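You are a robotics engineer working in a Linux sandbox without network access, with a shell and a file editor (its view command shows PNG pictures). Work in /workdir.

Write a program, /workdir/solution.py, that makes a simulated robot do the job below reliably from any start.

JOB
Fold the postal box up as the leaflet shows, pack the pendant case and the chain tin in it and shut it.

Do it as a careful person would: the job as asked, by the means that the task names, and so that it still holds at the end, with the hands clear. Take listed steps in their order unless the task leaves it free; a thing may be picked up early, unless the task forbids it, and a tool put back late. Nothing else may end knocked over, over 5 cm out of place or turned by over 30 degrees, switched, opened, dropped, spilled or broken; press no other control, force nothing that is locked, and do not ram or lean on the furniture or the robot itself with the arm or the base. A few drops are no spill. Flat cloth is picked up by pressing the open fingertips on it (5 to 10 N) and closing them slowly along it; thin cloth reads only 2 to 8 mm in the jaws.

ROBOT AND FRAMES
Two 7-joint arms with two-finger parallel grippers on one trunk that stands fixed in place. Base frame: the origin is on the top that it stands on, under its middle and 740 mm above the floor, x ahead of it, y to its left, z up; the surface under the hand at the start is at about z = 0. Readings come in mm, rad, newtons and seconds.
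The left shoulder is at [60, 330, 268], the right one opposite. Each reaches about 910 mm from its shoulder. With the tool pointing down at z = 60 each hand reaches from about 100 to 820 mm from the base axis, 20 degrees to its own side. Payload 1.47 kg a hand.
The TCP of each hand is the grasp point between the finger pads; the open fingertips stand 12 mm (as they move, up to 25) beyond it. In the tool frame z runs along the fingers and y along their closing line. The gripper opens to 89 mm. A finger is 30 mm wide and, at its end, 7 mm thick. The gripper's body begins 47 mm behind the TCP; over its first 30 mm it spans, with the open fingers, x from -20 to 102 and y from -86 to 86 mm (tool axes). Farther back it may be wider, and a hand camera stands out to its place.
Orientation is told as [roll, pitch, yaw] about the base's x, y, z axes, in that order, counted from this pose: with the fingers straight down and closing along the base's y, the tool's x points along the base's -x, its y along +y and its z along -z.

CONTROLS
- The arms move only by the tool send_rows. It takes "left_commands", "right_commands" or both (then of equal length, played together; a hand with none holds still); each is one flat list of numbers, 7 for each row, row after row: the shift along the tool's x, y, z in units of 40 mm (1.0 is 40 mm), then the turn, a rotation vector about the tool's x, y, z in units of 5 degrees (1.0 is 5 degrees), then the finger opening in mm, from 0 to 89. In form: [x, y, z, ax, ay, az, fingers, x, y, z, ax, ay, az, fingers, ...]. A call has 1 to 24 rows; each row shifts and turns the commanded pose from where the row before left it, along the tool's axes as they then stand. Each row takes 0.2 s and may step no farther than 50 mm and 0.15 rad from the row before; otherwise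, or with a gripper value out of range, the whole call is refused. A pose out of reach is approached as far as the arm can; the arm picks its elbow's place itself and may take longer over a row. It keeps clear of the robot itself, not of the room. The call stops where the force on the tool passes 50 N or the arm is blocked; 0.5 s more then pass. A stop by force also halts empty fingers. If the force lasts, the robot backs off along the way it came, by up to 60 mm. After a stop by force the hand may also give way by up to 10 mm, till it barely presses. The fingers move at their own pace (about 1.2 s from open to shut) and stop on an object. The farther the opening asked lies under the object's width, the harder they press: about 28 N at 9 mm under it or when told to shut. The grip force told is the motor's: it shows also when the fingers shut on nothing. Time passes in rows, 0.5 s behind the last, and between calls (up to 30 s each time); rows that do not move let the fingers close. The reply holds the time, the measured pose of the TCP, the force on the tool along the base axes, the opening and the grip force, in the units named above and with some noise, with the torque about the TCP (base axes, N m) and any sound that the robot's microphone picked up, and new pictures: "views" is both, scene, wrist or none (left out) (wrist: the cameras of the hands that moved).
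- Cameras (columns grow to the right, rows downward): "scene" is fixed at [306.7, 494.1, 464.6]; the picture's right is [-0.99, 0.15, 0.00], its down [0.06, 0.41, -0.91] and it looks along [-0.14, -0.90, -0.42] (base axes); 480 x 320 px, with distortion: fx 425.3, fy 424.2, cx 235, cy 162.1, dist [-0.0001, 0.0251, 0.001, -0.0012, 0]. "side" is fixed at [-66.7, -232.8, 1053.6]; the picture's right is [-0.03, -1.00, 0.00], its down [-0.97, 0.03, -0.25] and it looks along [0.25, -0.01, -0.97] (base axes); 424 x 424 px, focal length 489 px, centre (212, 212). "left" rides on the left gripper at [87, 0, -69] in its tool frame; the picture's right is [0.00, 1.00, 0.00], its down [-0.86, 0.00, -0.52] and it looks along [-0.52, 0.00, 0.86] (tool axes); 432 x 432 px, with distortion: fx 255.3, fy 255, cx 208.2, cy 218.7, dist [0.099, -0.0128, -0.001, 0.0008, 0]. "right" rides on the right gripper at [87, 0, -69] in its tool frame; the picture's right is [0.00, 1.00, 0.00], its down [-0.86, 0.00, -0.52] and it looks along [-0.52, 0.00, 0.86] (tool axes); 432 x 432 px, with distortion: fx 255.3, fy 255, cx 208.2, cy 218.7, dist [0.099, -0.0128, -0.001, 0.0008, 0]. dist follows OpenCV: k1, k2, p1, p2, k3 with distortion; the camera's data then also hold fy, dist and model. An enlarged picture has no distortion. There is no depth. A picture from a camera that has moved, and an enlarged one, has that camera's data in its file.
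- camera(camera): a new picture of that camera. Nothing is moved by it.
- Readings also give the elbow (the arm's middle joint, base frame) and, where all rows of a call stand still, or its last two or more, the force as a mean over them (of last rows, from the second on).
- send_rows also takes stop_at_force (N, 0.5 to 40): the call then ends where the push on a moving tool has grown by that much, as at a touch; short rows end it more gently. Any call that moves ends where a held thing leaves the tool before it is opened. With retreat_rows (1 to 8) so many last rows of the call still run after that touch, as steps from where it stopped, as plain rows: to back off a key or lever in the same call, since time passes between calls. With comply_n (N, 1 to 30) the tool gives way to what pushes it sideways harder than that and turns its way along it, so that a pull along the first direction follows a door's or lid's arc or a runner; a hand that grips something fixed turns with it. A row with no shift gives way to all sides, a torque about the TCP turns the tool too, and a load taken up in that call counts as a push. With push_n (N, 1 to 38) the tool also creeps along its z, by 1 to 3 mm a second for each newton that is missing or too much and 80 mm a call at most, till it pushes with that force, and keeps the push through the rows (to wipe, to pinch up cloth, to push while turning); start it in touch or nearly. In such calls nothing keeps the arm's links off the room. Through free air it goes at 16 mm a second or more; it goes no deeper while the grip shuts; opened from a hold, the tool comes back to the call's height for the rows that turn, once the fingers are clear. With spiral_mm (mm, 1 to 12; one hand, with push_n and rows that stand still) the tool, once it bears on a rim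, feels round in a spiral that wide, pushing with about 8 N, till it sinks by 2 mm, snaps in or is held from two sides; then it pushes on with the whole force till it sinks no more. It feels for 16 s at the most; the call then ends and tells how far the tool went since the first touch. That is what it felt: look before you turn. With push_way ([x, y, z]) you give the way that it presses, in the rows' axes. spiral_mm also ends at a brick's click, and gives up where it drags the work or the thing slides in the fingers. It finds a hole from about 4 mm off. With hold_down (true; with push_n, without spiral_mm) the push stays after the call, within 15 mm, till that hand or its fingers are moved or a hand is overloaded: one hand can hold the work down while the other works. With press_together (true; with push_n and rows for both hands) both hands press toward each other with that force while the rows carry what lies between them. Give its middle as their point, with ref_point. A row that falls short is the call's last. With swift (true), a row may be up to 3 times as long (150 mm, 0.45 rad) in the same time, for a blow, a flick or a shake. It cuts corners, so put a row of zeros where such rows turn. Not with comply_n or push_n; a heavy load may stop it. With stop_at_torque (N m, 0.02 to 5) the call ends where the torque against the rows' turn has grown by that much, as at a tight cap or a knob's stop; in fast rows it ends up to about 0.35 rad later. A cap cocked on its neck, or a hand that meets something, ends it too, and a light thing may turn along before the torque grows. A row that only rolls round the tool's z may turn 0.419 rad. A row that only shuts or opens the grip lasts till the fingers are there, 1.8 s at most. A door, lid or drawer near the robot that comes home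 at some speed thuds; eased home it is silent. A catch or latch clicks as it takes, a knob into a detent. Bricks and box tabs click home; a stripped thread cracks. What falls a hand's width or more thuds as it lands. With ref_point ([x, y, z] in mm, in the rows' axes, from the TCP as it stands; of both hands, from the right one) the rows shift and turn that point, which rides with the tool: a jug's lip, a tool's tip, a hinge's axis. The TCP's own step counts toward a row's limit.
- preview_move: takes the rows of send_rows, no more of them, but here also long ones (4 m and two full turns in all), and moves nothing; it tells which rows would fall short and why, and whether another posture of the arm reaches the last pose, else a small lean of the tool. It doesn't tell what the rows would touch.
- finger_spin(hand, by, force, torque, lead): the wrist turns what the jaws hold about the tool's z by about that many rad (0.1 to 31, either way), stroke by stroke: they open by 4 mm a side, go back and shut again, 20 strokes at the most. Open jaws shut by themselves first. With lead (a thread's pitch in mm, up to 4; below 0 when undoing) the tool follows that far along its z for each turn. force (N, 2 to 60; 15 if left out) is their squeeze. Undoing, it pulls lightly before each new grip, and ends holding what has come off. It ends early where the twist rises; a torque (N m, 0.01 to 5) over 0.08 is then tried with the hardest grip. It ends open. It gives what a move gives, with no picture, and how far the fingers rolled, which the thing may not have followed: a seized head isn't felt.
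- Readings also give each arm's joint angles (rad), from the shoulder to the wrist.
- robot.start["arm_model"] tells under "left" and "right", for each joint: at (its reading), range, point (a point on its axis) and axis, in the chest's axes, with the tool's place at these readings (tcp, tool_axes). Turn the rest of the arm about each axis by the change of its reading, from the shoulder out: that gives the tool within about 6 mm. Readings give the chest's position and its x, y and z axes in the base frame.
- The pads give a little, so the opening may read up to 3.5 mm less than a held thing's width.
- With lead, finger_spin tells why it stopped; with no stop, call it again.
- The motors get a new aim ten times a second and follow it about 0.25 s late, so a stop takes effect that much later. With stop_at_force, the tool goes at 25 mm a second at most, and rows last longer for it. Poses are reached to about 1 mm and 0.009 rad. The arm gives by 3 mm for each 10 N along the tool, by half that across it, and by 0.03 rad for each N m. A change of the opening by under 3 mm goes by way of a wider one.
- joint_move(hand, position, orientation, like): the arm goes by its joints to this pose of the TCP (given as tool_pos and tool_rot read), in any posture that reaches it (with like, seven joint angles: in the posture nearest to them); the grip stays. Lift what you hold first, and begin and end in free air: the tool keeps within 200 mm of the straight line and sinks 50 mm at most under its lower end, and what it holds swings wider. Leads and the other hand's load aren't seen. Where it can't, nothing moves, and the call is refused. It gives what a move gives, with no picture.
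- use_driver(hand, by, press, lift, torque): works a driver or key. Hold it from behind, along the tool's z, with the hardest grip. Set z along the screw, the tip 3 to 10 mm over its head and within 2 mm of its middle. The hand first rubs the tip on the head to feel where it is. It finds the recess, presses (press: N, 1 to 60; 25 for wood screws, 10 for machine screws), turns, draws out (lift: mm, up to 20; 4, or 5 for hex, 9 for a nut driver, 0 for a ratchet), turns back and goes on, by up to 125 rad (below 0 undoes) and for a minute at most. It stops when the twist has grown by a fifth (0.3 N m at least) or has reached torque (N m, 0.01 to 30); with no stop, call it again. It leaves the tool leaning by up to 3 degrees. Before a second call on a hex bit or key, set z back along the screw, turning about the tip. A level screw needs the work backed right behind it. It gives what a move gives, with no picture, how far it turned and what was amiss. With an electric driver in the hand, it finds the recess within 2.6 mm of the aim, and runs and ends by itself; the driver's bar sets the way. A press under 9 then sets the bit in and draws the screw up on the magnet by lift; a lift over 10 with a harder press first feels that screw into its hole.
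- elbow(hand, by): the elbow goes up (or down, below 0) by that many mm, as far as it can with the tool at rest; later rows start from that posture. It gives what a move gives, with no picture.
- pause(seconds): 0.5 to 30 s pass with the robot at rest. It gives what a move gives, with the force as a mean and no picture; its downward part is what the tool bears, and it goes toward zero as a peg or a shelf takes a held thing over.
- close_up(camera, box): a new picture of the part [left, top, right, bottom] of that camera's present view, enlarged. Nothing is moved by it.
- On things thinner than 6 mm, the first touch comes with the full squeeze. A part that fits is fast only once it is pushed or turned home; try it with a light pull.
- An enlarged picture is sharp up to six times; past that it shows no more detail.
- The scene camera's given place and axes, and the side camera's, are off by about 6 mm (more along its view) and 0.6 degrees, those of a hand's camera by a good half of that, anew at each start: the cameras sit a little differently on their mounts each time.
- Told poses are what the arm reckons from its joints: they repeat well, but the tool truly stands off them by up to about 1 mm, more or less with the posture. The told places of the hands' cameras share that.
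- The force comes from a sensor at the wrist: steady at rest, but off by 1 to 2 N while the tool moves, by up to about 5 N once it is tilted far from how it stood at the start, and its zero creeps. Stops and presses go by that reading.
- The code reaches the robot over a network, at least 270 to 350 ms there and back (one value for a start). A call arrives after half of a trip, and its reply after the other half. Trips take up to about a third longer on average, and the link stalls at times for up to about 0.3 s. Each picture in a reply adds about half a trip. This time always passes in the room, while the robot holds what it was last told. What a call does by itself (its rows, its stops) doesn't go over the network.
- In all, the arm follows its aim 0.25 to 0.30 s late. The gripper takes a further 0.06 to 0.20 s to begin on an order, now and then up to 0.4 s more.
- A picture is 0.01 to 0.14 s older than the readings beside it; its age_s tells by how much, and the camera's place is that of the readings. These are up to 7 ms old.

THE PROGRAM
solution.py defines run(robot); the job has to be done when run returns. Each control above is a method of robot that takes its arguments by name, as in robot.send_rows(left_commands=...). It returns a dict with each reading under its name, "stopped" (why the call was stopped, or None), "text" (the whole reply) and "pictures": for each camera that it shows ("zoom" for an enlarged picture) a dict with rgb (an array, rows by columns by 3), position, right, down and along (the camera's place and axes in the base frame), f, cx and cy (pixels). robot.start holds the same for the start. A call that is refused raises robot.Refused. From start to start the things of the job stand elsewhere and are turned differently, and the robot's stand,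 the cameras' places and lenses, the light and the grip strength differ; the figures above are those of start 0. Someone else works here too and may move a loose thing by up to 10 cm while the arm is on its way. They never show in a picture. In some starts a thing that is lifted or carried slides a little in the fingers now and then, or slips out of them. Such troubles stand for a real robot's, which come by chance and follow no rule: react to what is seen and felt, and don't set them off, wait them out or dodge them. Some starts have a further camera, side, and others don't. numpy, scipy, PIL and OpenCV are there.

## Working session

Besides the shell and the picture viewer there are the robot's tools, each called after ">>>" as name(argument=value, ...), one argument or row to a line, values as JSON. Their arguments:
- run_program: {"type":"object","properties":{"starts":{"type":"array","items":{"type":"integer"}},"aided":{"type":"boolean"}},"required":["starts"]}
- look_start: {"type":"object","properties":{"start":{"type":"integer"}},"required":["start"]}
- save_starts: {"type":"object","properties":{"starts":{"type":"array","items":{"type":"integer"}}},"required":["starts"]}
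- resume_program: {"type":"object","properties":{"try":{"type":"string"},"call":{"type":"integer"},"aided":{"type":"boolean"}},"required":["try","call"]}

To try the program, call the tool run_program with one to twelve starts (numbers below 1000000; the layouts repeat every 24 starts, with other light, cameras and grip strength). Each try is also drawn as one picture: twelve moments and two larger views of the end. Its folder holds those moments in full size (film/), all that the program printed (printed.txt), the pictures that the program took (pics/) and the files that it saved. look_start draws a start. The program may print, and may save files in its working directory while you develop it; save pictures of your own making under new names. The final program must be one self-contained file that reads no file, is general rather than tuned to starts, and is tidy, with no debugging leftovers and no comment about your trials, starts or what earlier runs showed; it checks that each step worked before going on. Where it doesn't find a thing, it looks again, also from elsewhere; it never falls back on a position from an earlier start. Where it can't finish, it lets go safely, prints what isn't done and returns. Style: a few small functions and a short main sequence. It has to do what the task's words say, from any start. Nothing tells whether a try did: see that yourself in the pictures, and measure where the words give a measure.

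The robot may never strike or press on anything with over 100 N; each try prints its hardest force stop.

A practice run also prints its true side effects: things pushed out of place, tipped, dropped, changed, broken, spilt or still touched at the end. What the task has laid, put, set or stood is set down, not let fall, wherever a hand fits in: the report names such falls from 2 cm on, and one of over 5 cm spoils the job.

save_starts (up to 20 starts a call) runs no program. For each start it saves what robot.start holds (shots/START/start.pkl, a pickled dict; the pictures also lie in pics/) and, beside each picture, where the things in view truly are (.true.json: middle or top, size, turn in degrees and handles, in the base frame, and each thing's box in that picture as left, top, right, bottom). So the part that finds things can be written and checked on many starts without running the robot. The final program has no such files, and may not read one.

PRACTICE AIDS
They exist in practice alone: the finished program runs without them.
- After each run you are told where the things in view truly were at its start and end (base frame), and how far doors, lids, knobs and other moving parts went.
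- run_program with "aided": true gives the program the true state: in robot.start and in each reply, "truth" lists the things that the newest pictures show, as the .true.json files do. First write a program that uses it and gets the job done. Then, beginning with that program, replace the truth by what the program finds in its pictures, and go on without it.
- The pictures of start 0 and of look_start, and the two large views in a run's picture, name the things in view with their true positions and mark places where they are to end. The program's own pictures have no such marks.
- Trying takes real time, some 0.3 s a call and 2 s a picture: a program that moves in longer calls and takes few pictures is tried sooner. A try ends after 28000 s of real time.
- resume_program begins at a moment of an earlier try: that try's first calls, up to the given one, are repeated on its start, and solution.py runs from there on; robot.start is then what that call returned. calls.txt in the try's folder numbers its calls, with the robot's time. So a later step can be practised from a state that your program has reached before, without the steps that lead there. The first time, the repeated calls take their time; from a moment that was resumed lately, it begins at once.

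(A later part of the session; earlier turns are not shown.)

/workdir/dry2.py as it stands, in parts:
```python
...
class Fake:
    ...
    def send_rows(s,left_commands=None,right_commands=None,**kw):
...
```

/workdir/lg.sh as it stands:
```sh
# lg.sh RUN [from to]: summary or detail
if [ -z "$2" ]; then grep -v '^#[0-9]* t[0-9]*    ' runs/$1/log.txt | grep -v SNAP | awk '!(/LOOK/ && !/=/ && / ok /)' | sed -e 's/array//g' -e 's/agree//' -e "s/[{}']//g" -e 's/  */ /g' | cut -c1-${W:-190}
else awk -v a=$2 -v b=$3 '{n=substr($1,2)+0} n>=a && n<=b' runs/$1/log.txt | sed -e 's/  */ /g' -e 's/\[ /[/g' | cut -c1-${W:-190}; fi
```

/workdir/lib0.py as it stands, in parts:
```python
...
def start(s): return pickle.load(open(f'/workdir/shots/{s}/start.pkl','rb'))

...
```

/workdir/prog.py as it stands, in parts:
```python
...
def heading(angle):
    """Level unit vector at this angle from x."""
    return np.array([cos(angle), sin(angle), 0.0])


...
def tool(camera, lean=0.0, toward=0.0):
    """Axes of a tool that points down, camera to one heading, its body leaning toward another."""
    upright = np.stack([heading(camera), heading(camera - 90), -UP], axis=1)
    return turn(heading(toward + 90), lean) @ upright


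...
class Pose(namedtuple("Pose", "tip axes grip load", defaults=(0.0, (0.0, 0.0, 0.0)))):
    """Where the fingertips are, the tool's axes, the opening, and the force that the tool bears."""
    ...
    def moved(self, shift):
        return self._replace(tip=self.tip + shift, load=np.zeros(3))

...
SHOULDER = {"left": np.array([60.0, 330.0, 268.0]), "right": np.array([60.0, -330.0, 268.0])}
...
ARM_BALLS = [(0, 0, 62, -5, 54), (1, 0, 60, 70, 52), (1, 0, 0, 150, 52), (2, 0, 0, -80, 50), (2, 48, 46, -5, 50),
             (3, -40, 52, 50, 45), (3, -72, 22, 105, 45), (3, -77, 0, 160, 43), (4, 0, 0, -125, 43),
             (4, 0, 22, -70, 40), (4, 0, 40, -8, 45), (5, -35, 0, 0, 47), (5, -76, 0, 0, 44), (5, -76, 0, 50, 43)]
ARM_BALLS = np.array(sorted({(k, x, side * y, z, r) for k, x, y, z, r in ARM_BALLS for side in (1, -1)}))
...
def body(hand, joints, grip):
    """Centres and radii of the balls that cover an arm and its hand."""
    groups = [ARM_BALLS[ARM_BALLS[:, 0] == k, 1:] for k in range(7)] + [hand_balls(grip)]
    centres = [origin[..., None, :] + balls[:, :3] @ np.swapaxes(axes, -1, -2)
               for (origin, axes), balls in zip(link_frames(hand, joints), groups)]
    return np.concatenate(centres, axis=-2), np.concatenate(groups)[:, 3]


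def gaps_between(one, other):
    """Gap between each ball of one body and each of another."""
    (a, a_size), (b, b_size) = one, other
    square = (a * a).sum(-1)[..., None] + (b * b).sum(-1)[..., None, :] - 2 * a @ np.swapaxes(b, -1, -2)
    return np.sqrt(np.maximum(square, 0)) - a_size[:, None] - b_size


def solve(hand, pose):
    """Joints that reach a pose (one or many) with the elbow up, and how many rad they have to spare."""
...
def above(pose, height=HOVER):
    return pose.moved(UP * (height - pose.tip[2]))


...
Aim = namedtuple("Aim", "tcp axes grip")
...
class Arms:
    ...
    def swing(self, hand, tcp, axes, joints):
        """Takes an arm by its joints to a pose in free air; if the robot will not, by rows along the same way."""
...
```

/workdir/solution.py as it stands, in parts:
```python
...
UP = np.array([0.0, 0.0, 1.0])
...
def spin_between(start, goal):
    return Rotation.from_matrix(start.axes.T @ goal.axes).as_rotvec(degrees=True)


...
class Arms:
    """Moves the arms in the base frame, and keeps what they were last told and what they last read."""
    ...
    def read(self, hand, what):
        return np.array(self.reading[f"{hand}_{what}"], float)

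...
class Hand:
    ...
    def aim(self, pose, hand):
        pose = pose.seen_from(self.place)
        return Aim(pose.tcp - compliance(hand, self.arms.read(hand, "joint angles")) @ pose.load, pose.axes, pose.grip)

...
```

```bash
cd /workdir; ls runs/049_start146 | head -30; sed -n 465,478p runs/049_start146/calls.txt | cut -c1-400; cat src/4_room.py
```

```text
calls.txt
film
film.png
log.txt
looks.pkl
pics
printed.txt
room.pkl
snap120.pkl
snap13.pkl
snap143.pkl
snap170.pkl
snap192.pkl
snap206.pkl
snap240.pkl
snap272.pkl
snap294.pkl
snap327.pkl
snap36.pkl
snap360.pkl
snap391.pkl
snap419.pkl
snap442.pkl
snap466.pkl
snap477.pkl
snap486.pkl
snap496.pkl
snap506.pkl
snap61.pkl
snap74.pkl
465 967.9 s joint_move
466 973.2 s send_rows
467 973.5 s camera
468 974.0 s camera
469 975.4 s send_rows
470 976.4 s send_rows
471 977.5 s send_rows
472 979.1 s send_rows
473 979.4 s camera
474 979.9 s camera
475 990.4 s joint_move
476 990.7 s camera
477 991.1 s camera
478 993.1 s send_rows
# ---------------------------------------------------------------- the room

CELL = 4.0
CORNER = np.array([-400.0, -900.0])
GRID = np.stack(np.meshgrid(np.arange(290) * CELL + CORNER[0], np.arange(450) * CELL + CORNER[1], 0, indexing="ij"), -1)[:, :, 0]
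# The robot's own columns and camera pole, as rods with two ends and a radius.
FIXTURES = np.array([(60, 330, 0, 60, 330, 270, 62), (60, -330, 0, 60, -330, 270, 62), (0, 0, 0, 0, 0, 50, 54),
                     (-100, 0, 90, 48, 0, 90, 40), (0, 0, 110, -138, 0, 690, 26)], float)
BOARD = np.array([(-50, -95, 9), (50, -95, 9), (50, 95, 9), (-50, 95, 9)], float)
SHELF_EDGE, SHELF_HEIGHT = 415.0, 600.0


def cells(points):
    index = np.clip(np.round((points[..., :2] - CORNER) / CELL).astype(int), 0, np.array(GRID.shape[:2]) - 1)
    return index[..., 0], index[..., 1]


def footprint(polygons, place):
    mask = np.zeros(GRID.shape[:2], np.uint8)
    for polygon in polygons:
        cv2.fillPoly(mask, [np.stack(cells(to_base(place, polygon))[::-1], -1).astype(np.int32)], 1)
    return mask > 0


def distance_from(mask):
    """For each cell, how far it lies outside the mask; negative inside it."""
    if not mask.any():
        return np.full(mask.shape, 999.0)
    return CELL * np.where(mask, 0.5 - ndimage.distance_transform_edt(mask), ndimage.distance_transform_edt(~mask) - 0.5)


def large_patches(mask, size):
    """The patches of a mask that cover more than a square of this size."""
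    patches = ndimage.label(mask)[0]
    return mask & (np.bincount(patches.ravel())[patches] * CELL ** 2 > size ** 2)


def hull(mask):
    """The convex hull of a mask's large patches."""
    corners = cv2.convexHull(np.argwhere(large_patches(ndimage.binary_opening(mask, iterations=2), 150))[:, ::-1].astype(np.int32))
    return cv2.fillConvexPoly(np.zeros(mask.shape, np.uint8), corners, 1) > 0


def votes(views, kind, height=0.0):
    """For each cell, how many views show this kind of colour at this height."""
    total = np.zeros(GRID.shape[:2])
    for view in views:
        points = GRID + UP * height
        near = np.linalg.norm(points - view.position, axis=-1) < 2.7 * (view.position[2] - height)
        total += near * (sample(getattr(view, kind), view.project(points)) > 0.5)
    return total


def search(evidence, polygons, yaws, rim=0, allowed=True):
    """The place at which these polygons cover the most evidence, and the mean evidence there,
    less that of a rim so many cells wide round them. Only the allowed cells count as places."""
    best = (None, -np.inf)
    half = int(max(np.linalg.norm(polygon[:, :2], axis=1).max() for polygon in polygons) / CELL) + rim + 2
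    for yaw in yaws:
        inside = np.zeros((2 * half + 1,) * 2, np.uint8)
        for polygon in polygons:
            cv2.fillPoly(inside, [np.round(to_base((0, 0, yaw), polygon)[:, 1::-1] / CELL + half).astype(np.int32)], 1)
        pattern = inside / inside.sum()
        if rim:
            away = ndimage.distance_transform_edt(inside == 0)
            around = (away > 1.5) & (away <= rim + 1)
            pattern -= around / around.sum()
        score = cv2.filter2D(evidence.astype(np.float32), -1, pattern, borderType=cv2.BORDER_CONSTANT) * allowed
        if score.max() > best[1]:
            best = np.r_[GRID[np.unravel_index(score.argmax(), score.shape)][:2], yaw], score.max()
    return best


def search_box(views, angles, yaws):
    """A rough place of the box anywhere on the table, or None."""
    evidence = np.where(votes(views, "table") > 0, -1.0, np.minimum(votes(views, "card") - 0.5 * votes(views, "white"), 2) / 2)
    place, score = search(evidence, [panel for panel in shape(angles)[0] if panel[:, 2].max() < 30], yaws, rim=8 if angles else 0)
    return place if score > 0.3 else None


def search_board(views):
    """The place of the wooden board that the things lie on, or None."""
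    evidence = np.where(votes(views, "table", 9) > 0, -1.0, np.minimum(votes(views, "wood", 9), 1))
    place, score = search(evidence, [BOARD], range(0, 180, 3))
    return place if score > 0.25 else None


# A thing shows as a patch of one shade, whose middle lies at about one level whether it is on the board or not.
Thing = namedtuple("Thing", "name width shade level outline yaws")
THINGS = [Thing("pendant case", 54, "dark", 15, np.array([37 * heading(a) for a in range(45, 360, 90)]), range(0, 90, 3)),
          Thing("chain tin", 49, "pale", 24, np.array([23 * heading(a) for a in range(0, 360, 15)]), [0])]


def search_thing(views, thing, allowed):
    """The place of a thing among the allowed cells, as the view that shows it best has it, or None."""
    bare = votes(views, "table", thing.level) + votes(views, "wood", thing.level) > 0
    allowed = allowed & ~ndimage.binary_erosion(bare, iterations=2)
    place, score = max((search(votes([view], thing.shade, thing.level), [thing.outline], thing.yaws, 4, allowed) for view in views),
                       key=lambda found: found[1])
    return place if score > 0.84 else None


def fixture_gap(points):
    gap = np.inf
    for rod in FIXTURES:
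        span, offset = rod[3:6] - rod[:3], points - rod[:3]
        offset -= np.clip(offset @ span / (span @ span), 0, 1)[..., None] * span
        gap = np.minimum(gap, np.sqrt((offset * offset).sum(-1)) - rod[6])
    return gap


class Room:
    """Where the table bears, and how far each place is from what stands on or around it."""

    def __init__(self, views, box_cover, board):
        table = votes(views, "table") > 0
        self.support = -distance_from(hull(table))
        table |= ndimage.binary_dilation(box_cover, iterations=3) & (votes(views, "card") > 0) | (fixture_gap(GRID) < 45)
        on_board = footprint([BOARD], board) if board is not None else np.zeros_like(table)
        table = ndimage.binary_closing(table | ndimage.binary_dilation(on_board, iterations=4), iterations=2)
        drop = ~table & (votes(views, "black") > votes(views, "grey"))
        x = GRID[..., 0]
        abreast = abs(x[:, 0] - 80) < 60
        beyond = (table[abreast].mean(axis=0) > 0.5) & (np.cumsum(table[::-1], axis=0)[::-1] == 0)
        drop |= beyond & (drop[beyond].mean() > 0.4)
        behind_robot = (fixture_gap(GRID) < 140) & (-150 < x) & (x < 60) & (votes(views, "gaudy") == 0)
        free = table | drop | behind_robot | ndimage.binary_dilation(box_cover, iterations=2)
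        taken = ~ndimage.binary_closing(free, iterations=2)
        large, no_wall = large_patches(taken, 220), (x < 60) & ((table | drop)[abreast].mean(axis=0) > 0.5)
        small = large_patches(taken & ~large & (self.support > 0), 24)
        self.fixed = [(80.0, distance_from(small)), (280.0, distance_from(large)), (999.0, distance_from(large & ~no_wall))]
        self.loose = [(30.0, distance_from(on_board))]

    def with_loose(self, *obstacles):
        """This room with other loose things in it, each given as a height and a mask."""
        room = copy.copy(self)
        room.loose = [(height, distance_from(mask)) for height, mask in obstacles]
        return room

    def things_gap(self, points):
        index, gap = cells(points), np.inf
        for height, away in self.fixed + self.loose:
            beside, over = away[index], points[..., 2] - height
            gap = np.minimum(gap, np.where((beside > 0) & (over > 0), np.hypot(beside, over), np.maximum(beside, over)))
        return gap

    def arm_gap(self, hand, balls):
        """Least gap between an arm (in one or many postures) and the room."""
        centres, radii = balls[0][..., UPPER_ARM:, :], balls[1][UPPER_ARM:]
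        shelf = np.hypot(np.maximum(SHELF_EDGE - centres[..., 0], 0), np.maximum(SHELF_HEIGHT - centres[..., 2], 0))
        shoulder = np.linalg.norm(centres - SHOULDER[OTHER[hand]], axis=-1) - 115
        return (np.min([self.things_gap(centres), fixture_gap(centres), shelf, shoulder], axis=0) - radii).min(axis=-1)

    def box_gap(self, places, angles):
        """Least gap between the box (at one or many places) and the room; flat card slips under the robot."""
        outline = box_points(angles)
        points = to_base(places, outline)
        gap = self.things_gap(points).min(axis=-1)
        if (outline[:, 2] > 5).any():
            gap = np.minimum(gap, fixture_gap(points[..., outline[:, 2] > 5, :]).min(axis=-1))
        return gap

    def bearing(self, places, points):
        """How far inside the table's edge the outermost of these points of the box frame lies."""
        return self.support[cells(to_base(places, np.array(points, float)))].min(axis=-1)
```

```bash
cd /workdir; W=200 ./lg.sh 049_start165 14 112 | grep -v SNAP
```

```text
#14 t54 se r [452.1 95.1 305.5] F[0. 0.1 0.3] g0.0 e0 
#15 t56 jo l [-208.9 305.4 262.1] F[0.4 0.2 -0.1] g88.7 e241 
#16 t58 jo r [150.1 201.9 115. ] F[-0.2 0.1 0.2] g0.0 e373 
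#18 t58 LOOK 2 ok [71.9 164.9 -70.5] err [0.3 2.3 0.2] agree 157 10 
#18 t58 ACT nudge {} right {'pose': array([140.5, 202. , 0. ]), 'places': array([-52.5, -18.9, 36.9])}
#19 t60 se r [150.9 202.2 114.9] F[-0.2 -0. 0.7] g0.0 e0 
#20 t62 se r [150.1 201.9 10.3] F[-0. -0.1 0.4] g0.0 e1 
#21 t64 se r [151. 200.5 -0.3] F[1.1 -1.1 5. ] g0.0 e2 
#22 t69 se r [3.3 231.3 -0.5] F[1.4 0.1 3. ] g0.0 e1 
#23 t72 se r [-60.9 226. -0.5] F[2. -0.2 3.9] g0.0 e1 
#24 t75 se r [-53.6 232.3 114.5] F[-0.3 0.2 0.4] g0.0 e1 
#26 t75 LOOK 2 ok [27.2 213. -36.3] err [-0.4 1.7 0.2] agree 125 15 
#27 t107 jo l [-72. 377.1 261.9] F[-0.1 -0.1 0.2] g88.7 e138 
#28 t110 jo r [318.8 -155.1 249.8] F[-0.2 0.3 0.1] g0.0 e424 
#29 t112 jo r [64.6 -0.3 114.5] F[-0.1 -0.1 0.2] g0.0 e321 
#31 t112 LOOK 2 ok [27.5 213.5 -36.3] err [-0.5 2.3 0.1] agree 81 28 
#31 t112 ACT drag {} right {'pose': array([65. , 0. , 8.6]), 'places': array([64.5, 46.8, 0. ])}
#32 t114 se r [65. -0.6 114.8] F[-0.1 0.1 0.5] g0.0 e1 
#33 t116 se r [65.4 0.2 17.1] F[-0.4 0.4 0.6] g0.0 e1 
#34 t118 se r [65. -0.3 8.3] F[-1.6 0.5 4.9] g0.0 e4 
#35 t119 se r [65. -0.2 8.1] F[0.7 0.9 8.5] g0.0 e6 
#36 t121 se r [131.4 46.9 8. ] F[-1.5 -1. 7.8] g0.0 e4 
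#37 t123 se r [129.6 46.4 115. ] F[-0.3 0.2 0.8] g0.0 e0 
#39 t123 LOOK 2 ok [83.4 208.6 -32.6] err [-0.7 2.1 -0.1] agree 175 20 
#40 t127 jo l [138.8 232.4 261.6] F[-0.3 0.3 0. ] g88.7 e266 
#41 t130 jo r [64.7 0. 114.6] F[-0. 0.2 0.7] g0.0 e29 
#43 t130 LOOK 2 ok [81.7 206.9 -32.8] err [-1.2 -0.2 -0.3] agree 127 1 
#43 t130 ACT drag {} right {'pose': array([65., 0., 3.]), 'places': array([78.6, 28.8, 0. ])}
#44 t132 se r [65. -0.7 114.8] F[-0.1 0.2 0.1] g0.0 e1 
#45 t133 se r [65.6 -0.1 96.8] F[-0.1 0. 0. ] g0.0 e86 
#46 t134 se r [65.4 -0.3 96. ] F[-0.3 -0.4 0.1] g0.0 e97 
#47 t135 se r [65.4 -3. 91.1] F[-0.2 -0.2 0.5] g0.0 e98 
#48 t136 se r [66.7 -4.4 85.7] F[0.2 -0.2 0.3] g0.0 e97 
#49 t138 se r [67.8 -7.6 80.1] F[0. 0. 0.] g0.0 e97 
#50 t141 se r [146.3 28.9 94.9] F[-0.2 0.3 0.4] g0.0 e97 
#51 t143 se r [142.5 30.1 212.3] F[-0.2 -0.2 0.1] g0.0 e97 
#53 t143 LOOK 2 ok [81.1 206.7 -32.8] err [-1.6 -0.8 -0.3] agree 143 10 
#53 t143 !! Upset the box does not follow
#55 t143 LOOK 2 ok [80.7 206.3 -32.7] err [-1.8 -1.3 -0.2] agree 144 10 
#56 t155 jo l [36.3 328.6 261.7] F[-0.1 0.1 0. ] g88.7 e138 
#57 t157 jo l [139.5 235.9 392.4] F[0.2 0.1 0. ] g88.7 e190 
#58 t158 jo r [65.2 -0.3 114.8] F[-0.7 0.4 0.1] g0.0 e85 
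#60 t158 LOOK 2 ok [81.2 207.2 -32.6] err [-1.8 -0.2 -0.1] agree 136 3 
#60 t158 ACT drag {} right {'pose': array([65., 0., 3.]), 'places': array([69.8, 19.8, -0. ])}
#61 t160 se r [65.2 0.4 114.9] F[-0.3 0.1 0. ] g0.0 e0 
#62 t162 se r [64.8 -0.3 90.1] F[0.2 -0.2 0.8] g0.0 e79 
#63 t163 se r [64.9 -0.3 90.4] F[0.1 -0.1 0.3] g0.0 e91 
#63 t163 !! Upset the fingertip found nothing to press on
#65 t163 LOOK 2 ok [81.4 207.3 -32.5] err [-1.7 -0.1 -0. ] agree 129 6 
#66 t163 REFUSED joint_move it found no way there; nothing moved
#67 t176 se l [139.8 234.8 522.7] F[0.1 0.3 0.1] g88.7 e1 
#68 t177 jo r [64.6 -0.1 114.9] F[0. 0. -0.2] g0.0 e116 
#70 t177 LOOK 2 ok [81.1 206.7 -32.5] err [-1.6 -0.7 0. ] agree 134 13 
#70 t177 ACT drag {} right {'pose': array([65., 0., 3.]), 'places': array([69.7, 21.4, -0. ])}
#71 t179 se r [65. -0.2 115.1] F[0. -0.2 0.1] g0.0 e0 
#72 t180 se r [64.8 -0.4 83.7] F[-0.2 -0.4 -0.1] g0.0 e73 
#73 t181 se r [64.8 -0.4 84.1] F[-0.4 -0.3 -0.1] g0.0 e85 
#74 t182 se r [66.1 -1.7 78.5] F[-0.1 -0.2 0.2] g0.0 e85 
#75 t184 se r [67.3 -4.5 73.6] F[-0.3 -0.2 0.7] g0.0 e85 
#76 t185 se r [67.1 -6.4 68.6] F[-0.2 0.1 0.2] g0.0 e85 
#77 t188 se r [137.2 22. 81.9] F[-0.1 0.1 0.2] g0.0 e84 
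#78 t190 se r [133.5 23.1 199.3] F[-0.1 -0.1 0.1] g0.0 e84 
#80 t190 LOOK 2 ok [80.9 206.5 -32.6] err [-1.7 -1. -0.1] agree 157 27 
#80 t190 !! Upset the box does not follow
#82 t190 LOOK 2 ok [80.9 206.5 -32.6] err [-1.7 -1. -0.1] agree 156 26 
#83 t203 jo l [-96.1 357. 261.5] F[0.5 0.1 -0.1] g88.7 e372 
#84 t206 jo l [139. 235.3 262.1] F[0. 0.1 -0.1] g88.7 e265 
#85 t207 jo r [64.7 0. 114.7] F[-0.3 -0.2 0.5] g0.0 e73 
#87 t207 LOOK 2 ok [81.5 206.7 -32.6] err [-1.3 -0.5 -0.1] agree 138 0 
#87 t207 ACT drag {} right {'pose': array([65., 0., 3.]), 'places': array([77.8, 25.8, -0. ])}
#88 t209 se r [65.3 0.3 115. ] F[-0.3 -0.1 0.4] g0.0 e0 
#89 t210 se r [65.4 -0.1 97. ] F[-0.1 0. 0.5] g0.0 e86 
#90 t211 se r [65.5 -0.3 95.9] F[-0.1 -0.2 0.2] g0.0 e97 
#91 t212 se r [66. -2.6 90.5] F[-0.2 0.1 0.4] g0.0 e97 
#92 t214 se r [67.3 -4.6 85.3] F[0.1 0.3 0.4] g0.0 e98 
#93 t215 se r [68.2 -6.7 79.3] F[-0.2 0.1 0.1] g0.0 e97 
#94 t218 se r [145.8 25.7 94.8] F[-0.2 -0.2 -0.2] g0.0 e97 
#95 t220 se r [142.4 26.9 212.3] F[-0.3 -0.5 -0.2] g0.0 e97 
#97 t220 LOOK 2 ok [81.2 206.4 -32.7] err [-1.3 -0.9 -0.1] agree 153 10 
#97 t220 !! Upset the box does not follow
#99 t220 LOOK 2 ok [81.2 206.3 -32.6] err [-1.3 -1. -0.1] agree 152 10 
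#100 t236 jo l [37. 328.6 261.5] F[0.2 0. 0.5] g88.7 e138 
#101 t237 jo l [139.2 235.5 392.4] F[0.1 0.1 0. ] g88.7 e190 
#102 t238 jo r [65.5 0. 115.2] F[-0.1 0.2 0.3] g0.0 e82 
#104 t238 LOOK 2 ok [81.5 206.7 -32.5] err [-1.3 -0.5 -0. ] agree 138 6 
#104 t238 ACT drag {} right {'pose': array([65., 0., 3.]), 'places': array([78.2, 25.7, -0. ])}
#105 t241 se r [65.2 -0.6 114.8] F[-0.3 -0.2 0.2] g0.0 e1 
#106 t242 se r [64.9 -0.5 87.5] F[-0.2 -0.1 0.5] g0.0 e77 
#107 t243 se r [64.9 -0.4 87.9] F[-0.1 -0.6 0. ] g0.0 e89 
#107 t243 !! Upset the fingertip found nothing to press on
#108 t245 se r [64.8 0.4 153.4] F[-0.3 -0.3 0.3] g0.0 e38 
#109 t247 jo r [392.5 -229.4 250.4] F[0. -0.4 0.5] g0.0 e422 
#112 t247 END [83. 206.3 -32.4] {'right wing': 0.1, 'right front ear': 0.1, 'right back ear': 0.2, 'flap': 0.0, 'lid': -0.0, 'back wall': 0.0}
```

```bash
cd /workdir; cat build.py; cat ed.py
```

```text
"""concatenates src/[0-9]*.py into OUT (default final.py); dev tail optional"""
import glob,sys
def text(): return '\n\n'.join(open(f).read().rstrip('\n')+'\n' for f in sorted(glob.glob('/workdir/src/[0-9]*.py')))
if __name__=='__main__':
    open('/workdir/prog.py','w').write(text())
    if len(sys.argv)>1:
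        t=text()
        if sys.argv[1]!='final': t+='\n\n'+open('/workdir/'+sys.argv[1]).read()
        open('/workdir/solution.py','w').write(t)
def sub(f,a,b):
    f='/workdir/src/'+f+'.py' if '.' not in f else f
    t=open(f).read(); assert t.count(a)==1,(f,t.count(a),a); open(f,'w').write(t.replace(a,b))
def between(f,a,b,new):
    f='/workdir/src/'+f+'.py' if '.' not in f else f
    t=open(f).read(); assert t.count(a)==1,(f,t.count(a),a); i=t.index(a); j=t.index(b,i+1) if b else len(t); open(f,'w').write(t[:i]+new+t[j:])
```

```bash
cd /workdir; cat > probe_tail.py <<'EOF'
np.set_printoptions(precision=2,suppress=True,linewidth=200)
def run(robot):
    arms=Arms(robot); h='right'
    a=arms.aims[h]
    print('joints',arms.read('right','joint angles'),arms.read('left','joint angles'),a.tcp,a.axes)
    def rows(start,aim): return [float(n) for n in (*start.axes.T@(aim.tcp-start.tcp)/40,*spin_between(start,aim)/5,aim.grip)]
    for dz in (15,30,100):
        r=robot.preview_move(right_commands=rows(a,a._replace(tcp=a.tcp-UP*dz)))
        print(dz,r['text'][:600], {k:v for k,v in r.items() if k not in('text','pictures')})
    r=robot.send_rows(right_commands=rows(a,a._replace(tcp=a.tcp-UP*40))*2,views='scene')
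    print(r['text'][:1500]); print(r.keys())
EOF
python3 build.py probe_tail.py; tail -3 solution.py
```

```text
        print(dz,r['text'][:600], {k:v for k,v in r.items() if k not in('text','pictures')})
    r=robot.send_rows(right_commands=rows(a,a._replace(tcp=a.tcp-UP*40))*2,views='scene')
    print(r['text'][:1500]); print(r.keys())
```

>>> resume_program(
  try="049_start165",
  call=44,
)

```text
start 165: the program ran to its end; ended at 134 s after 4 calls; force stops 0; side effects: none; picture: runs/050_start165/film.png
truly, at the start (base frame, mm): postal box middle [70.0, 164.0, 2.0], turned -71.0 degrees; pendant case middle [215.0, -76.0, 19.0], turned -15.0 degrees; postal box inside top [71.0, 165.0, 3.0], turned -71.0 degrees; chain tin middle [191.0, -167.0, 18.0], turned -15.0 degrees; postal box leaflet middle [534.0, 172.0, 133.0], turned -87.0 degrees; postal box lid flap middle [331.0, 255.0, 2.0], turned to 0.0 degrees (shut 90.0, open 0.0); postal box lid middle [248.0, 226.0, 2.0], turned to 0.0 degrees (shut 90.0, open 0.0); postal box left lid wing middle [218.0, 323.0, 2.0], turned to 0.0 degrees (shut 90.0, open 0.0); postal box right lid wing middle [284.0, 132.0, 2.0], turned to 0.0 degrees (shut 90.0, open 0.0); order board middle [203.0, -122.0, 5.0], turned -15.0 degrees; postal box back wall middle [161.0, 196.0, 2.0], turned to -0.0 degrees (shut 90.0, open 0.0); postal box left back ear middle [124.0, 302.0, 2.0], turned to 0.0 degrees (shut 90.0, open 0.0); postal box right back ear middle [198.0, 90.0, 2.0], turned to 0.0 degrees (shut 90.0, open 0.0)
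truly, at the end (base frame, mm): postal box middle [83.0, 206.0, 2.0], turned -33.0 degrees; pendant case middle [215.0, -76.0, 19.0], turned -15.0 degrees; postal box inside top [84.0, 208.0, 3.0], turned -33.0 degrees; chain tin middle [191.0, -167.0, 18.0], turned -15.0 degrees; postal box right side middle [177.0, 146.0, 2.0], turned to -0.0 degrees (shut 90.0, open 0.0); postal box right back ear middle [229.0, 227.0, 2.0], turned to 0.2 degrees (shut 90.0, open 0.0); postal box right front ear middle [125.0, 64.0, 2.0], turned to 0.1 degrees (shut 90.0, open 0.0); postal box front wall middle [30.0, 124.0, 2.0], turned to 0.0 degrees (shut 90.0, open 0.0); postal box back wall middle [135.0, 288.0, 2.0], turned to 0.0 degrees (shut 90.0, open 0.0); postal box wall top middle [15.0, 100.0, 2.0], turned to 0.0 degrees (shut 90.0, open 0.0); postal box inner wall middle [0.0, 76.0, 2.0], turned to 0.0 degrees (shut 90.0, open 0.0); postal box left side middle [-12.0, 267.0, 2.0], turned to 0.0 degrees (shut 90.0, open 0.0); postal box right lid wing middle [272.0, 314.0, 2.0], turned to 0.1 degrees (shut 90.0, open 0.0); postal box lid middle [185.0, 366.0, 2.0], turned to -0.0 degrees (shut 90.0, open 0.0); postal box left back ear middle [41.0, 348.0, 2.0], turned to 0.1 degrees (shut 90.0, open 0.0); postal box left front ear middle [-64.0, 185.0, 2.0], turned to 0.0 degrees (shut 90.0, open 0.0)
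truly, parts that move: postal box lid flap turns from 90 (shut) to 0 (open) degrees: 0 at the start, 0 to 0 on the way, 0 at the end; postal box lid turns from 90 (shut) to 0 (open) degrees: 0 at the start, 0 to 0 on the way, -0 at the end; postal box left lid wing turns from 90 (shut) to 0 (open) degrees: 0 at the start, 0 to 0 on the way, 0 at the end; postal box right lid wing turns from 90 (shut) to 0 (open) degrees: 0 at the start, 0 to 0.1 on the way, 0.1 at the end; postal box back wall turns from 90 (shut) to 0 (open) degrees: -0 at the start, -0 to -0 on the way, 0 at the end; postal box left back ear turns from 90 (shut) to 0 (open) degrees: 0 at the start, 0 to 0.1 on the way, 0.1 at the end; postal box right back ear turns from 90 (shut) to 0 (open) degrees: 0 at the start, 0 to 0.2 on the way, 0.2 at the end; postal box left side turns from 90 (shut) to 0 (open) degrees: -0 at the start, -0 to -0 on the way, 0 at the end
joints [ 1.35  0.22  0.07  2.03 -0.02  0.89  0.43] [-0.03 -0.75  0.02  2.53  0.01  1.36  1.9 ] [136.1 171.2 139.3] [[ 0.54  0.84 -0.  ]
 [ 0.84 -0.54  0.  ]
 [-0.   -0.   -1.  ]]
15 every row is in reach {'stopped': None, 'every row is in reach': ''}
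30 right hand would fall short: row 1 (row 1: the arm would meet the other arm; short by 11.0 mm and 0.0 rad; no clear posture reaches the last pose from here; it does with the tool turned by [0.14, 0.227, 0.0] rad about the base axes) {'stopped': None, 'right hand would fall short': 'row 1 (row 1: the arm would meet the other arm; short by 11.0 mm and 0.0 rad; no clear posture reaches the last pose from here; it does with the tool turned by [0.14, 0.227, 0.0] rad about the base axes)'}
100 right hand would fall short: row 1 (row 1: the arm would meet the other arm; short by 81.0 mm and 0.0 rad; another posture of the arm reaches the last pose) {'stopped': None, 'right hand would fall short': 'row 1 (row 1: the arm would meet the other arm; short by 81.0 mm and 0.0 rad; another posture of the arm reaches the last pose)'}
t: 133.6
left_tool_pos: [325.1, 329.5, 274.6]
left_tool_rot: [-0.004, 0.002, -1.225]
left_force: [0.3, 0.2, 0.0]
left_wrist_torque: [-0.03, 0.04, 0.01]
left_opening: 88.7
left_grasp_force: 0.1
left_joint angles: [-0.028, -0.749, 0.023, 2.532, 0.014, 1.361, 1.902]
left_elbow: [-100.9, 324.0, 518.2]
right_tool_pos: [136.2, 171.5, 120.6]
right_tool_rot: [-0.005, 0.0, -2.138]
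right_force: [0.0, 0.0, 0.1]
right_wrist_torque: [-0.01, 0.01, 0.0]
right_opening: 0.0
right_grasp_force: 20.1
right_joint angles: [1.346, 0.255, 0.077, 2.047, -0.021, 0.838, 0.429]
right_elbow: [84.0, -208.1, 538.0]
right hand out of reach, approached as far as the arm can: row 1 (row 1: the arm would meet the other arm; short by 21.0 mm and 0.0 rad)
right joints allow a turn about the tool's z of: [0.0, -0.873]
chest position: [-0.2, -0.1, 268.1]
chest axes: [[1.0, 0.0, 0.0], [0.0, 1.0, 0.0], [0.0, 0.0, 1.0]]
dict_keys(['stopped', 'text', 't', 'left_tool_pos', 'left_tool_rot', 'left_force', 'left_wrist_torque', 'left_opening', 'left_grasp_force', 'left_joint angles', 'left_elbow', 'right_tool_pos', 'right_tool_rot', 'right_force', 'right_wrist_torque', 'right_opening', 'right_grasp_force', 'right_joint angles', 'right_elbow', 'right hand out of reach, approached as far as the arm can', "right joints allow a turn about the tool's z of", 'chest position', 'chest axes', 'pictures'])
```

```bash
cd /workdir; cat > probe_tail.py <<'EOF'
import pickle
np.set_printoptions(precision=2,suppress=True,linewidth=200)
def run(robot):
    arms=Arms(robot); h='right'
    def rows(aims):
        out=[]
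        for start,aim in zip(aims,aims[1:]): out+=[float(n) for n in (*start.axes.T@(aim.tcp-start.tcp)/40,*spin_between(start,aim)/5,aim.grip)]
        return out
    p=Pose(np.array([280,100,200.]),tool(60)); arms.swing(h,p.tcp,p.axes,solve(h,p)[0])
    data=[]
    for q1 in (0,50,-30,90):
        p=Pose(SHOULDER['left']*[1,1,0]+265*heading(q1)+UP*330,tool(q1),89); arms.swing('left',p.tcp,p.axes,solve('left',p)[0])
        a=arms.aims[h]
        for bearing,z,lean in ((-90,3,0),(-65,3,0),(-40,3,0),(-65,40,0),(-65,80,0),(-65,3,15),(-65,3,-15)):
            lo,hi=110,270
            for _ in range(5):
                r=(lo+hi)/2
                tip=SHOULDER['left']*[1,1,0]+r*heading(bearing)+UP*z
                pose=Pose(tip,tool(bearing+100,lean,bearing))
                far=pose.moved(heading(bearing)*(270-r))
                way=[a,Aim(above(far,150).tcp,far.axes,0),Aim(far.tcp,far.axes,0),Aim(pose.tcp,pose.axes,0)]
                t=robot.preview_move(right_commands=rows(way))['text']
                ok='every row' in t
                data.append((q1,bearing,z,lean,r,ok,t))
                if ok: hi=r
                else: lo=r; why=t[38:90]
            pose=Pose(SHOULDER['left']*[1,1,0]+hi*heading(bearing)+UP*z,tool(bearing+100,lean,bearing))
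            b=body(h,solve(h,pose)[0],0); o=body('left',arms.read('left','joint angles'),89)
            sh=np.linalg.norm(b[0]-SHOULDER['left'],axis=1)-115-b[1]
            print(q1,bearing,z,lean,'r',hi,'model shoulder gap %.0f'%sh.min(),sh.argmin(),'arm gap %.0f'%gaps_between(b,o).min(),why[18:])
    pickle.dump(data,open('data.pkl','wb'))
EOF
python3 build.py probe_tail.py; python3 -c "
from prog import *
print(np.c_[np.arange(len(ARM_BALLS)),ARM_BALLS])"
```

```text
[[   0    0    0  -62   -5   54]
 [   1    0    0   62   -5   54]
 [   2    1    0  -60   70   52]
 [   3    1    0    0  150   52]
 [   4    1    0   60   70   52]
 [   5    2    0    0  -80   50]
 [   6    2   48  -46   -5   50]
 [   7    2   48   46   -5   50]
 [   8    3  -77    0  160   43]
 [   9    3  -72  -22  105   45]
 [  10    3  -72   22  105   45]
 [  11    3  -40  -52   50   45]
 [  12    3  -40   52   50   45]
 [  13    4    0  -40   -8   45]
 [  14    4    0  -22  -70   40]
 [  15    4    0    0 -125   43]
 [  16    4    0   22  -70   40]
 [  17    4    0   40   -8   45]
 [  18    5  -76    0    0   44]
 [  19    5  -76    0   50   43]
 [  20    5  -35    0    0   47]]
```

>>> resume_program(
  try="049_start165",
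  call=44,
)

```text
start 165: the program crashed; ended at 167 s after 75 calls; force stops 0; side effects: none; picture: runs/051_start165/film.png
truly, at the start (base frame, mm): postal box middle [70.0, 164.0, 2.0], turned -71.0 degrees; pendant case middle [215.0, -76.0, 19.0], turned -15.0 degrees; postal box inside top [71.0, 165.0, 3.0], turned -71.0 degrees; chain tin middle [191.0, -167.0, 18.0], turned -15.0 degrees; postal box leaflet middle [534.0, 172.0, 133.0], turned -87.0 degrees; postal box lid flap middle [331.0, 255.0, 2.0], turned to 0.0 degrees (shut 90.0, open 0.0); postal box lid middle [248.0, 226.0, 2.0], turned to 0.0 degrees (shut 90.0, open 0.0); postal box left lid wing middle [218.0, 323.0, 2.0], turned to 0.0 degrees (shut 90.0, open 0.0); postal box right lid wing middle [284.0, 132.0, 2.0], turned to 0.0 degrees (shut 90.0, open 0.0); order board middle [203.0, -122.0, 5.0], turned -15.0 degrees; postal box back wall middle [161.0, 196.0, 2.0], turned to -0.0 degrees (shut 90.0, open 0.0); postal box left back ear middle [124.0, 302.0, 2.0], turned to 0.0 degrees (shut 90.0, open 0.0); postal box right back ear middle [198.0, 90.0, 2.0], turned to 0.0 degrees (shut 90.0, open 0.0)
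truly, at the end (base frame, mm): postal box middle [83.0, 206.0, 2.0], turned -33.0 degrees; pendant case middle [215.0, -76.0, 19.0], turned -15.0 degrees; postal box inside top [84.0, 208.0, 3.0], turned -33.0 degrees; chain tin middle [191.0, -167.0, 18.0], turned -15.0 degrees; postal box right side middle [177.0, 146.0, 2.0], turned to -0.0 degrees (shut 90.0, open 0.0); postal box right back ear middle [229.0, 227.0, 2.0], turned to 0.2 degrees (shut 90.0, open 0.0); postal box right front ear middle [125.0, 64.0, 2.0], turned to 0.1 degrees (shut 90.0, open 0.0); postal box leaflet middle [534.0, 172.0, 133.0], turned -87.0 degrees; postal box right lid wing middle [272.0, 314.0, 2.0], turned to 0.1 degrees (shut 90.0, open 0.0); order board middle [203.0, -122.0, 5.0], turned -15.0 degrees; postal box back wall middle [135.0, 288.0, 2.0], turned to 0.0 degrees (shut 90.0, open 0.0); postal box front wall middle [30.0, 124.0, 2.0], turned to 0.0 degrees (shut 90.0, open 0.0); postal box wall top middle [15.0, 100.0, 2.0], turned to 0.0 degrees (shut 90.0, open 0.0); postal box inner wall middle [0.0, 76.0, 2.0], turned to 0.0 degrees (shut 90.0, open 0.0); postal box lid middle [185.0, 366.0, 2.0], turned to -0.0 degrees (shut 90.0, open 0.0); postal box left side middle [-12.0, 267.0, 2.0], turned to 0.0 degrees (shut 90.0, open 0.0)
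truly, parts that move: postal box lid flap turns from 90 (shut) to 0 (open) degrees: 0 at the start, 0 to 0 on the way, 0 at the end; postal box lid turns from 90 (shut) to 0 (open) degrees: 0 at the start, 0 to 0 on the way, -0 at the end; postal box left lid wing turns from 90 (shut) to 0 (open) degrees: 0 at the start, 0 to 0 on the way, 0 at the end; postal box right lid wing turns from 90 (shut) to 0 (open) degrees: 0 at the start, 0 to 0.1 on the way, 0.1 at the end; postal box back wall turns from 90 (shut) to 0 (open) degrees: -0 at the start, -0 to -0 on the way, 0 at the end; postal box left back ear turns from 90 (shut) to 0 (open) degrees: 0 at the start, 0 to 0 on the way, 0 at the end; postal box right back ear turns from 90 (shut) to 0 (open) degrees: 0 at the start, 0 to 0.2 on the way, 0.2 at the end; postal box right side turns from 90 (shut) to 0 (open) degrees: -0 at the start, -0 to -0 on the way, -0 at the end
0 -90 3 0 r 180.0 model shoulder gap 21 18 arm gap 21  meet the other arm; short by 3.0 
0 -65 3 0 r 165.0 model shoulder gap 6 18 arm gap 15  meet the other arm; short by 3.0 
0 -40 3 0 r 135.0 model shoulder gap -24 18 arm gap 9  meet the robot's body; short by 4
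0 -65 40 0 r 170.0 model shoulder gap 12 19 arm gap 20  meet the other arm; short by 6.0 
0 -65 80 0 r 180.0 model shoulder gap 25 32 arm gap 32  meet the other arm; short by 4.0 
0 -65 3 15 r 115.0 model shoulder gap 22 19 arm gap 31  meet the other arm; short by 4.0 
0 -65 3 -15 r 235.0 model shoulder gap 6 18 arm gap 14  meet the other arm; short by 4.0 
50 -90 3 0 r 190.0 model shoulder gap 31 18 arm gap 29  meet the other arm; short by 4.0 
50 -65 3 0 r 185.0 model shoulder gap 26 18 arm gap 25  meet the other arm; short by 4.0 
50 -40 3 0 r 175.0 model shoulder gap 16 18 arm gap 16  meet the other arm; short by 8.0 
50 -65 40 0 r 185.0 model shoulder gap 27 19 arm gap 17  meet the other arm; short by 6.0 
50 -65 80 0 r 190.0 model shoulder gap 34 32 arm gap 24  meet the other arm; short by 5.0 
50 -65 3 15 r 115.0 model shoulder gap 22 19 arm gap 29  meet the other arm; short by 5.0 
50 -65 3 -15 r 255.0 model shoulder gap 26 18 arm gap 29  meet the other arm; short by 4.0 
Traceback (most recent call last):
  File "solution.py", line 2057, in run
    p=Pose(SHOULDER['left']*[1,1,0]+265*heading(q1)+UP*330,tool(q1),89); arms.swing('left',p.tcp,p.axes,solve('left',p)[0])
                                                                         ~~~~~~~~~~^^^^^^^^^^^^^^^^^^^^^^^^^^^^^^^^^^^^^^^^
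  File "solution.py", line 1475, in swing
    raise Upset(stopped)
<run_path>.Upset: the arm falls short
```

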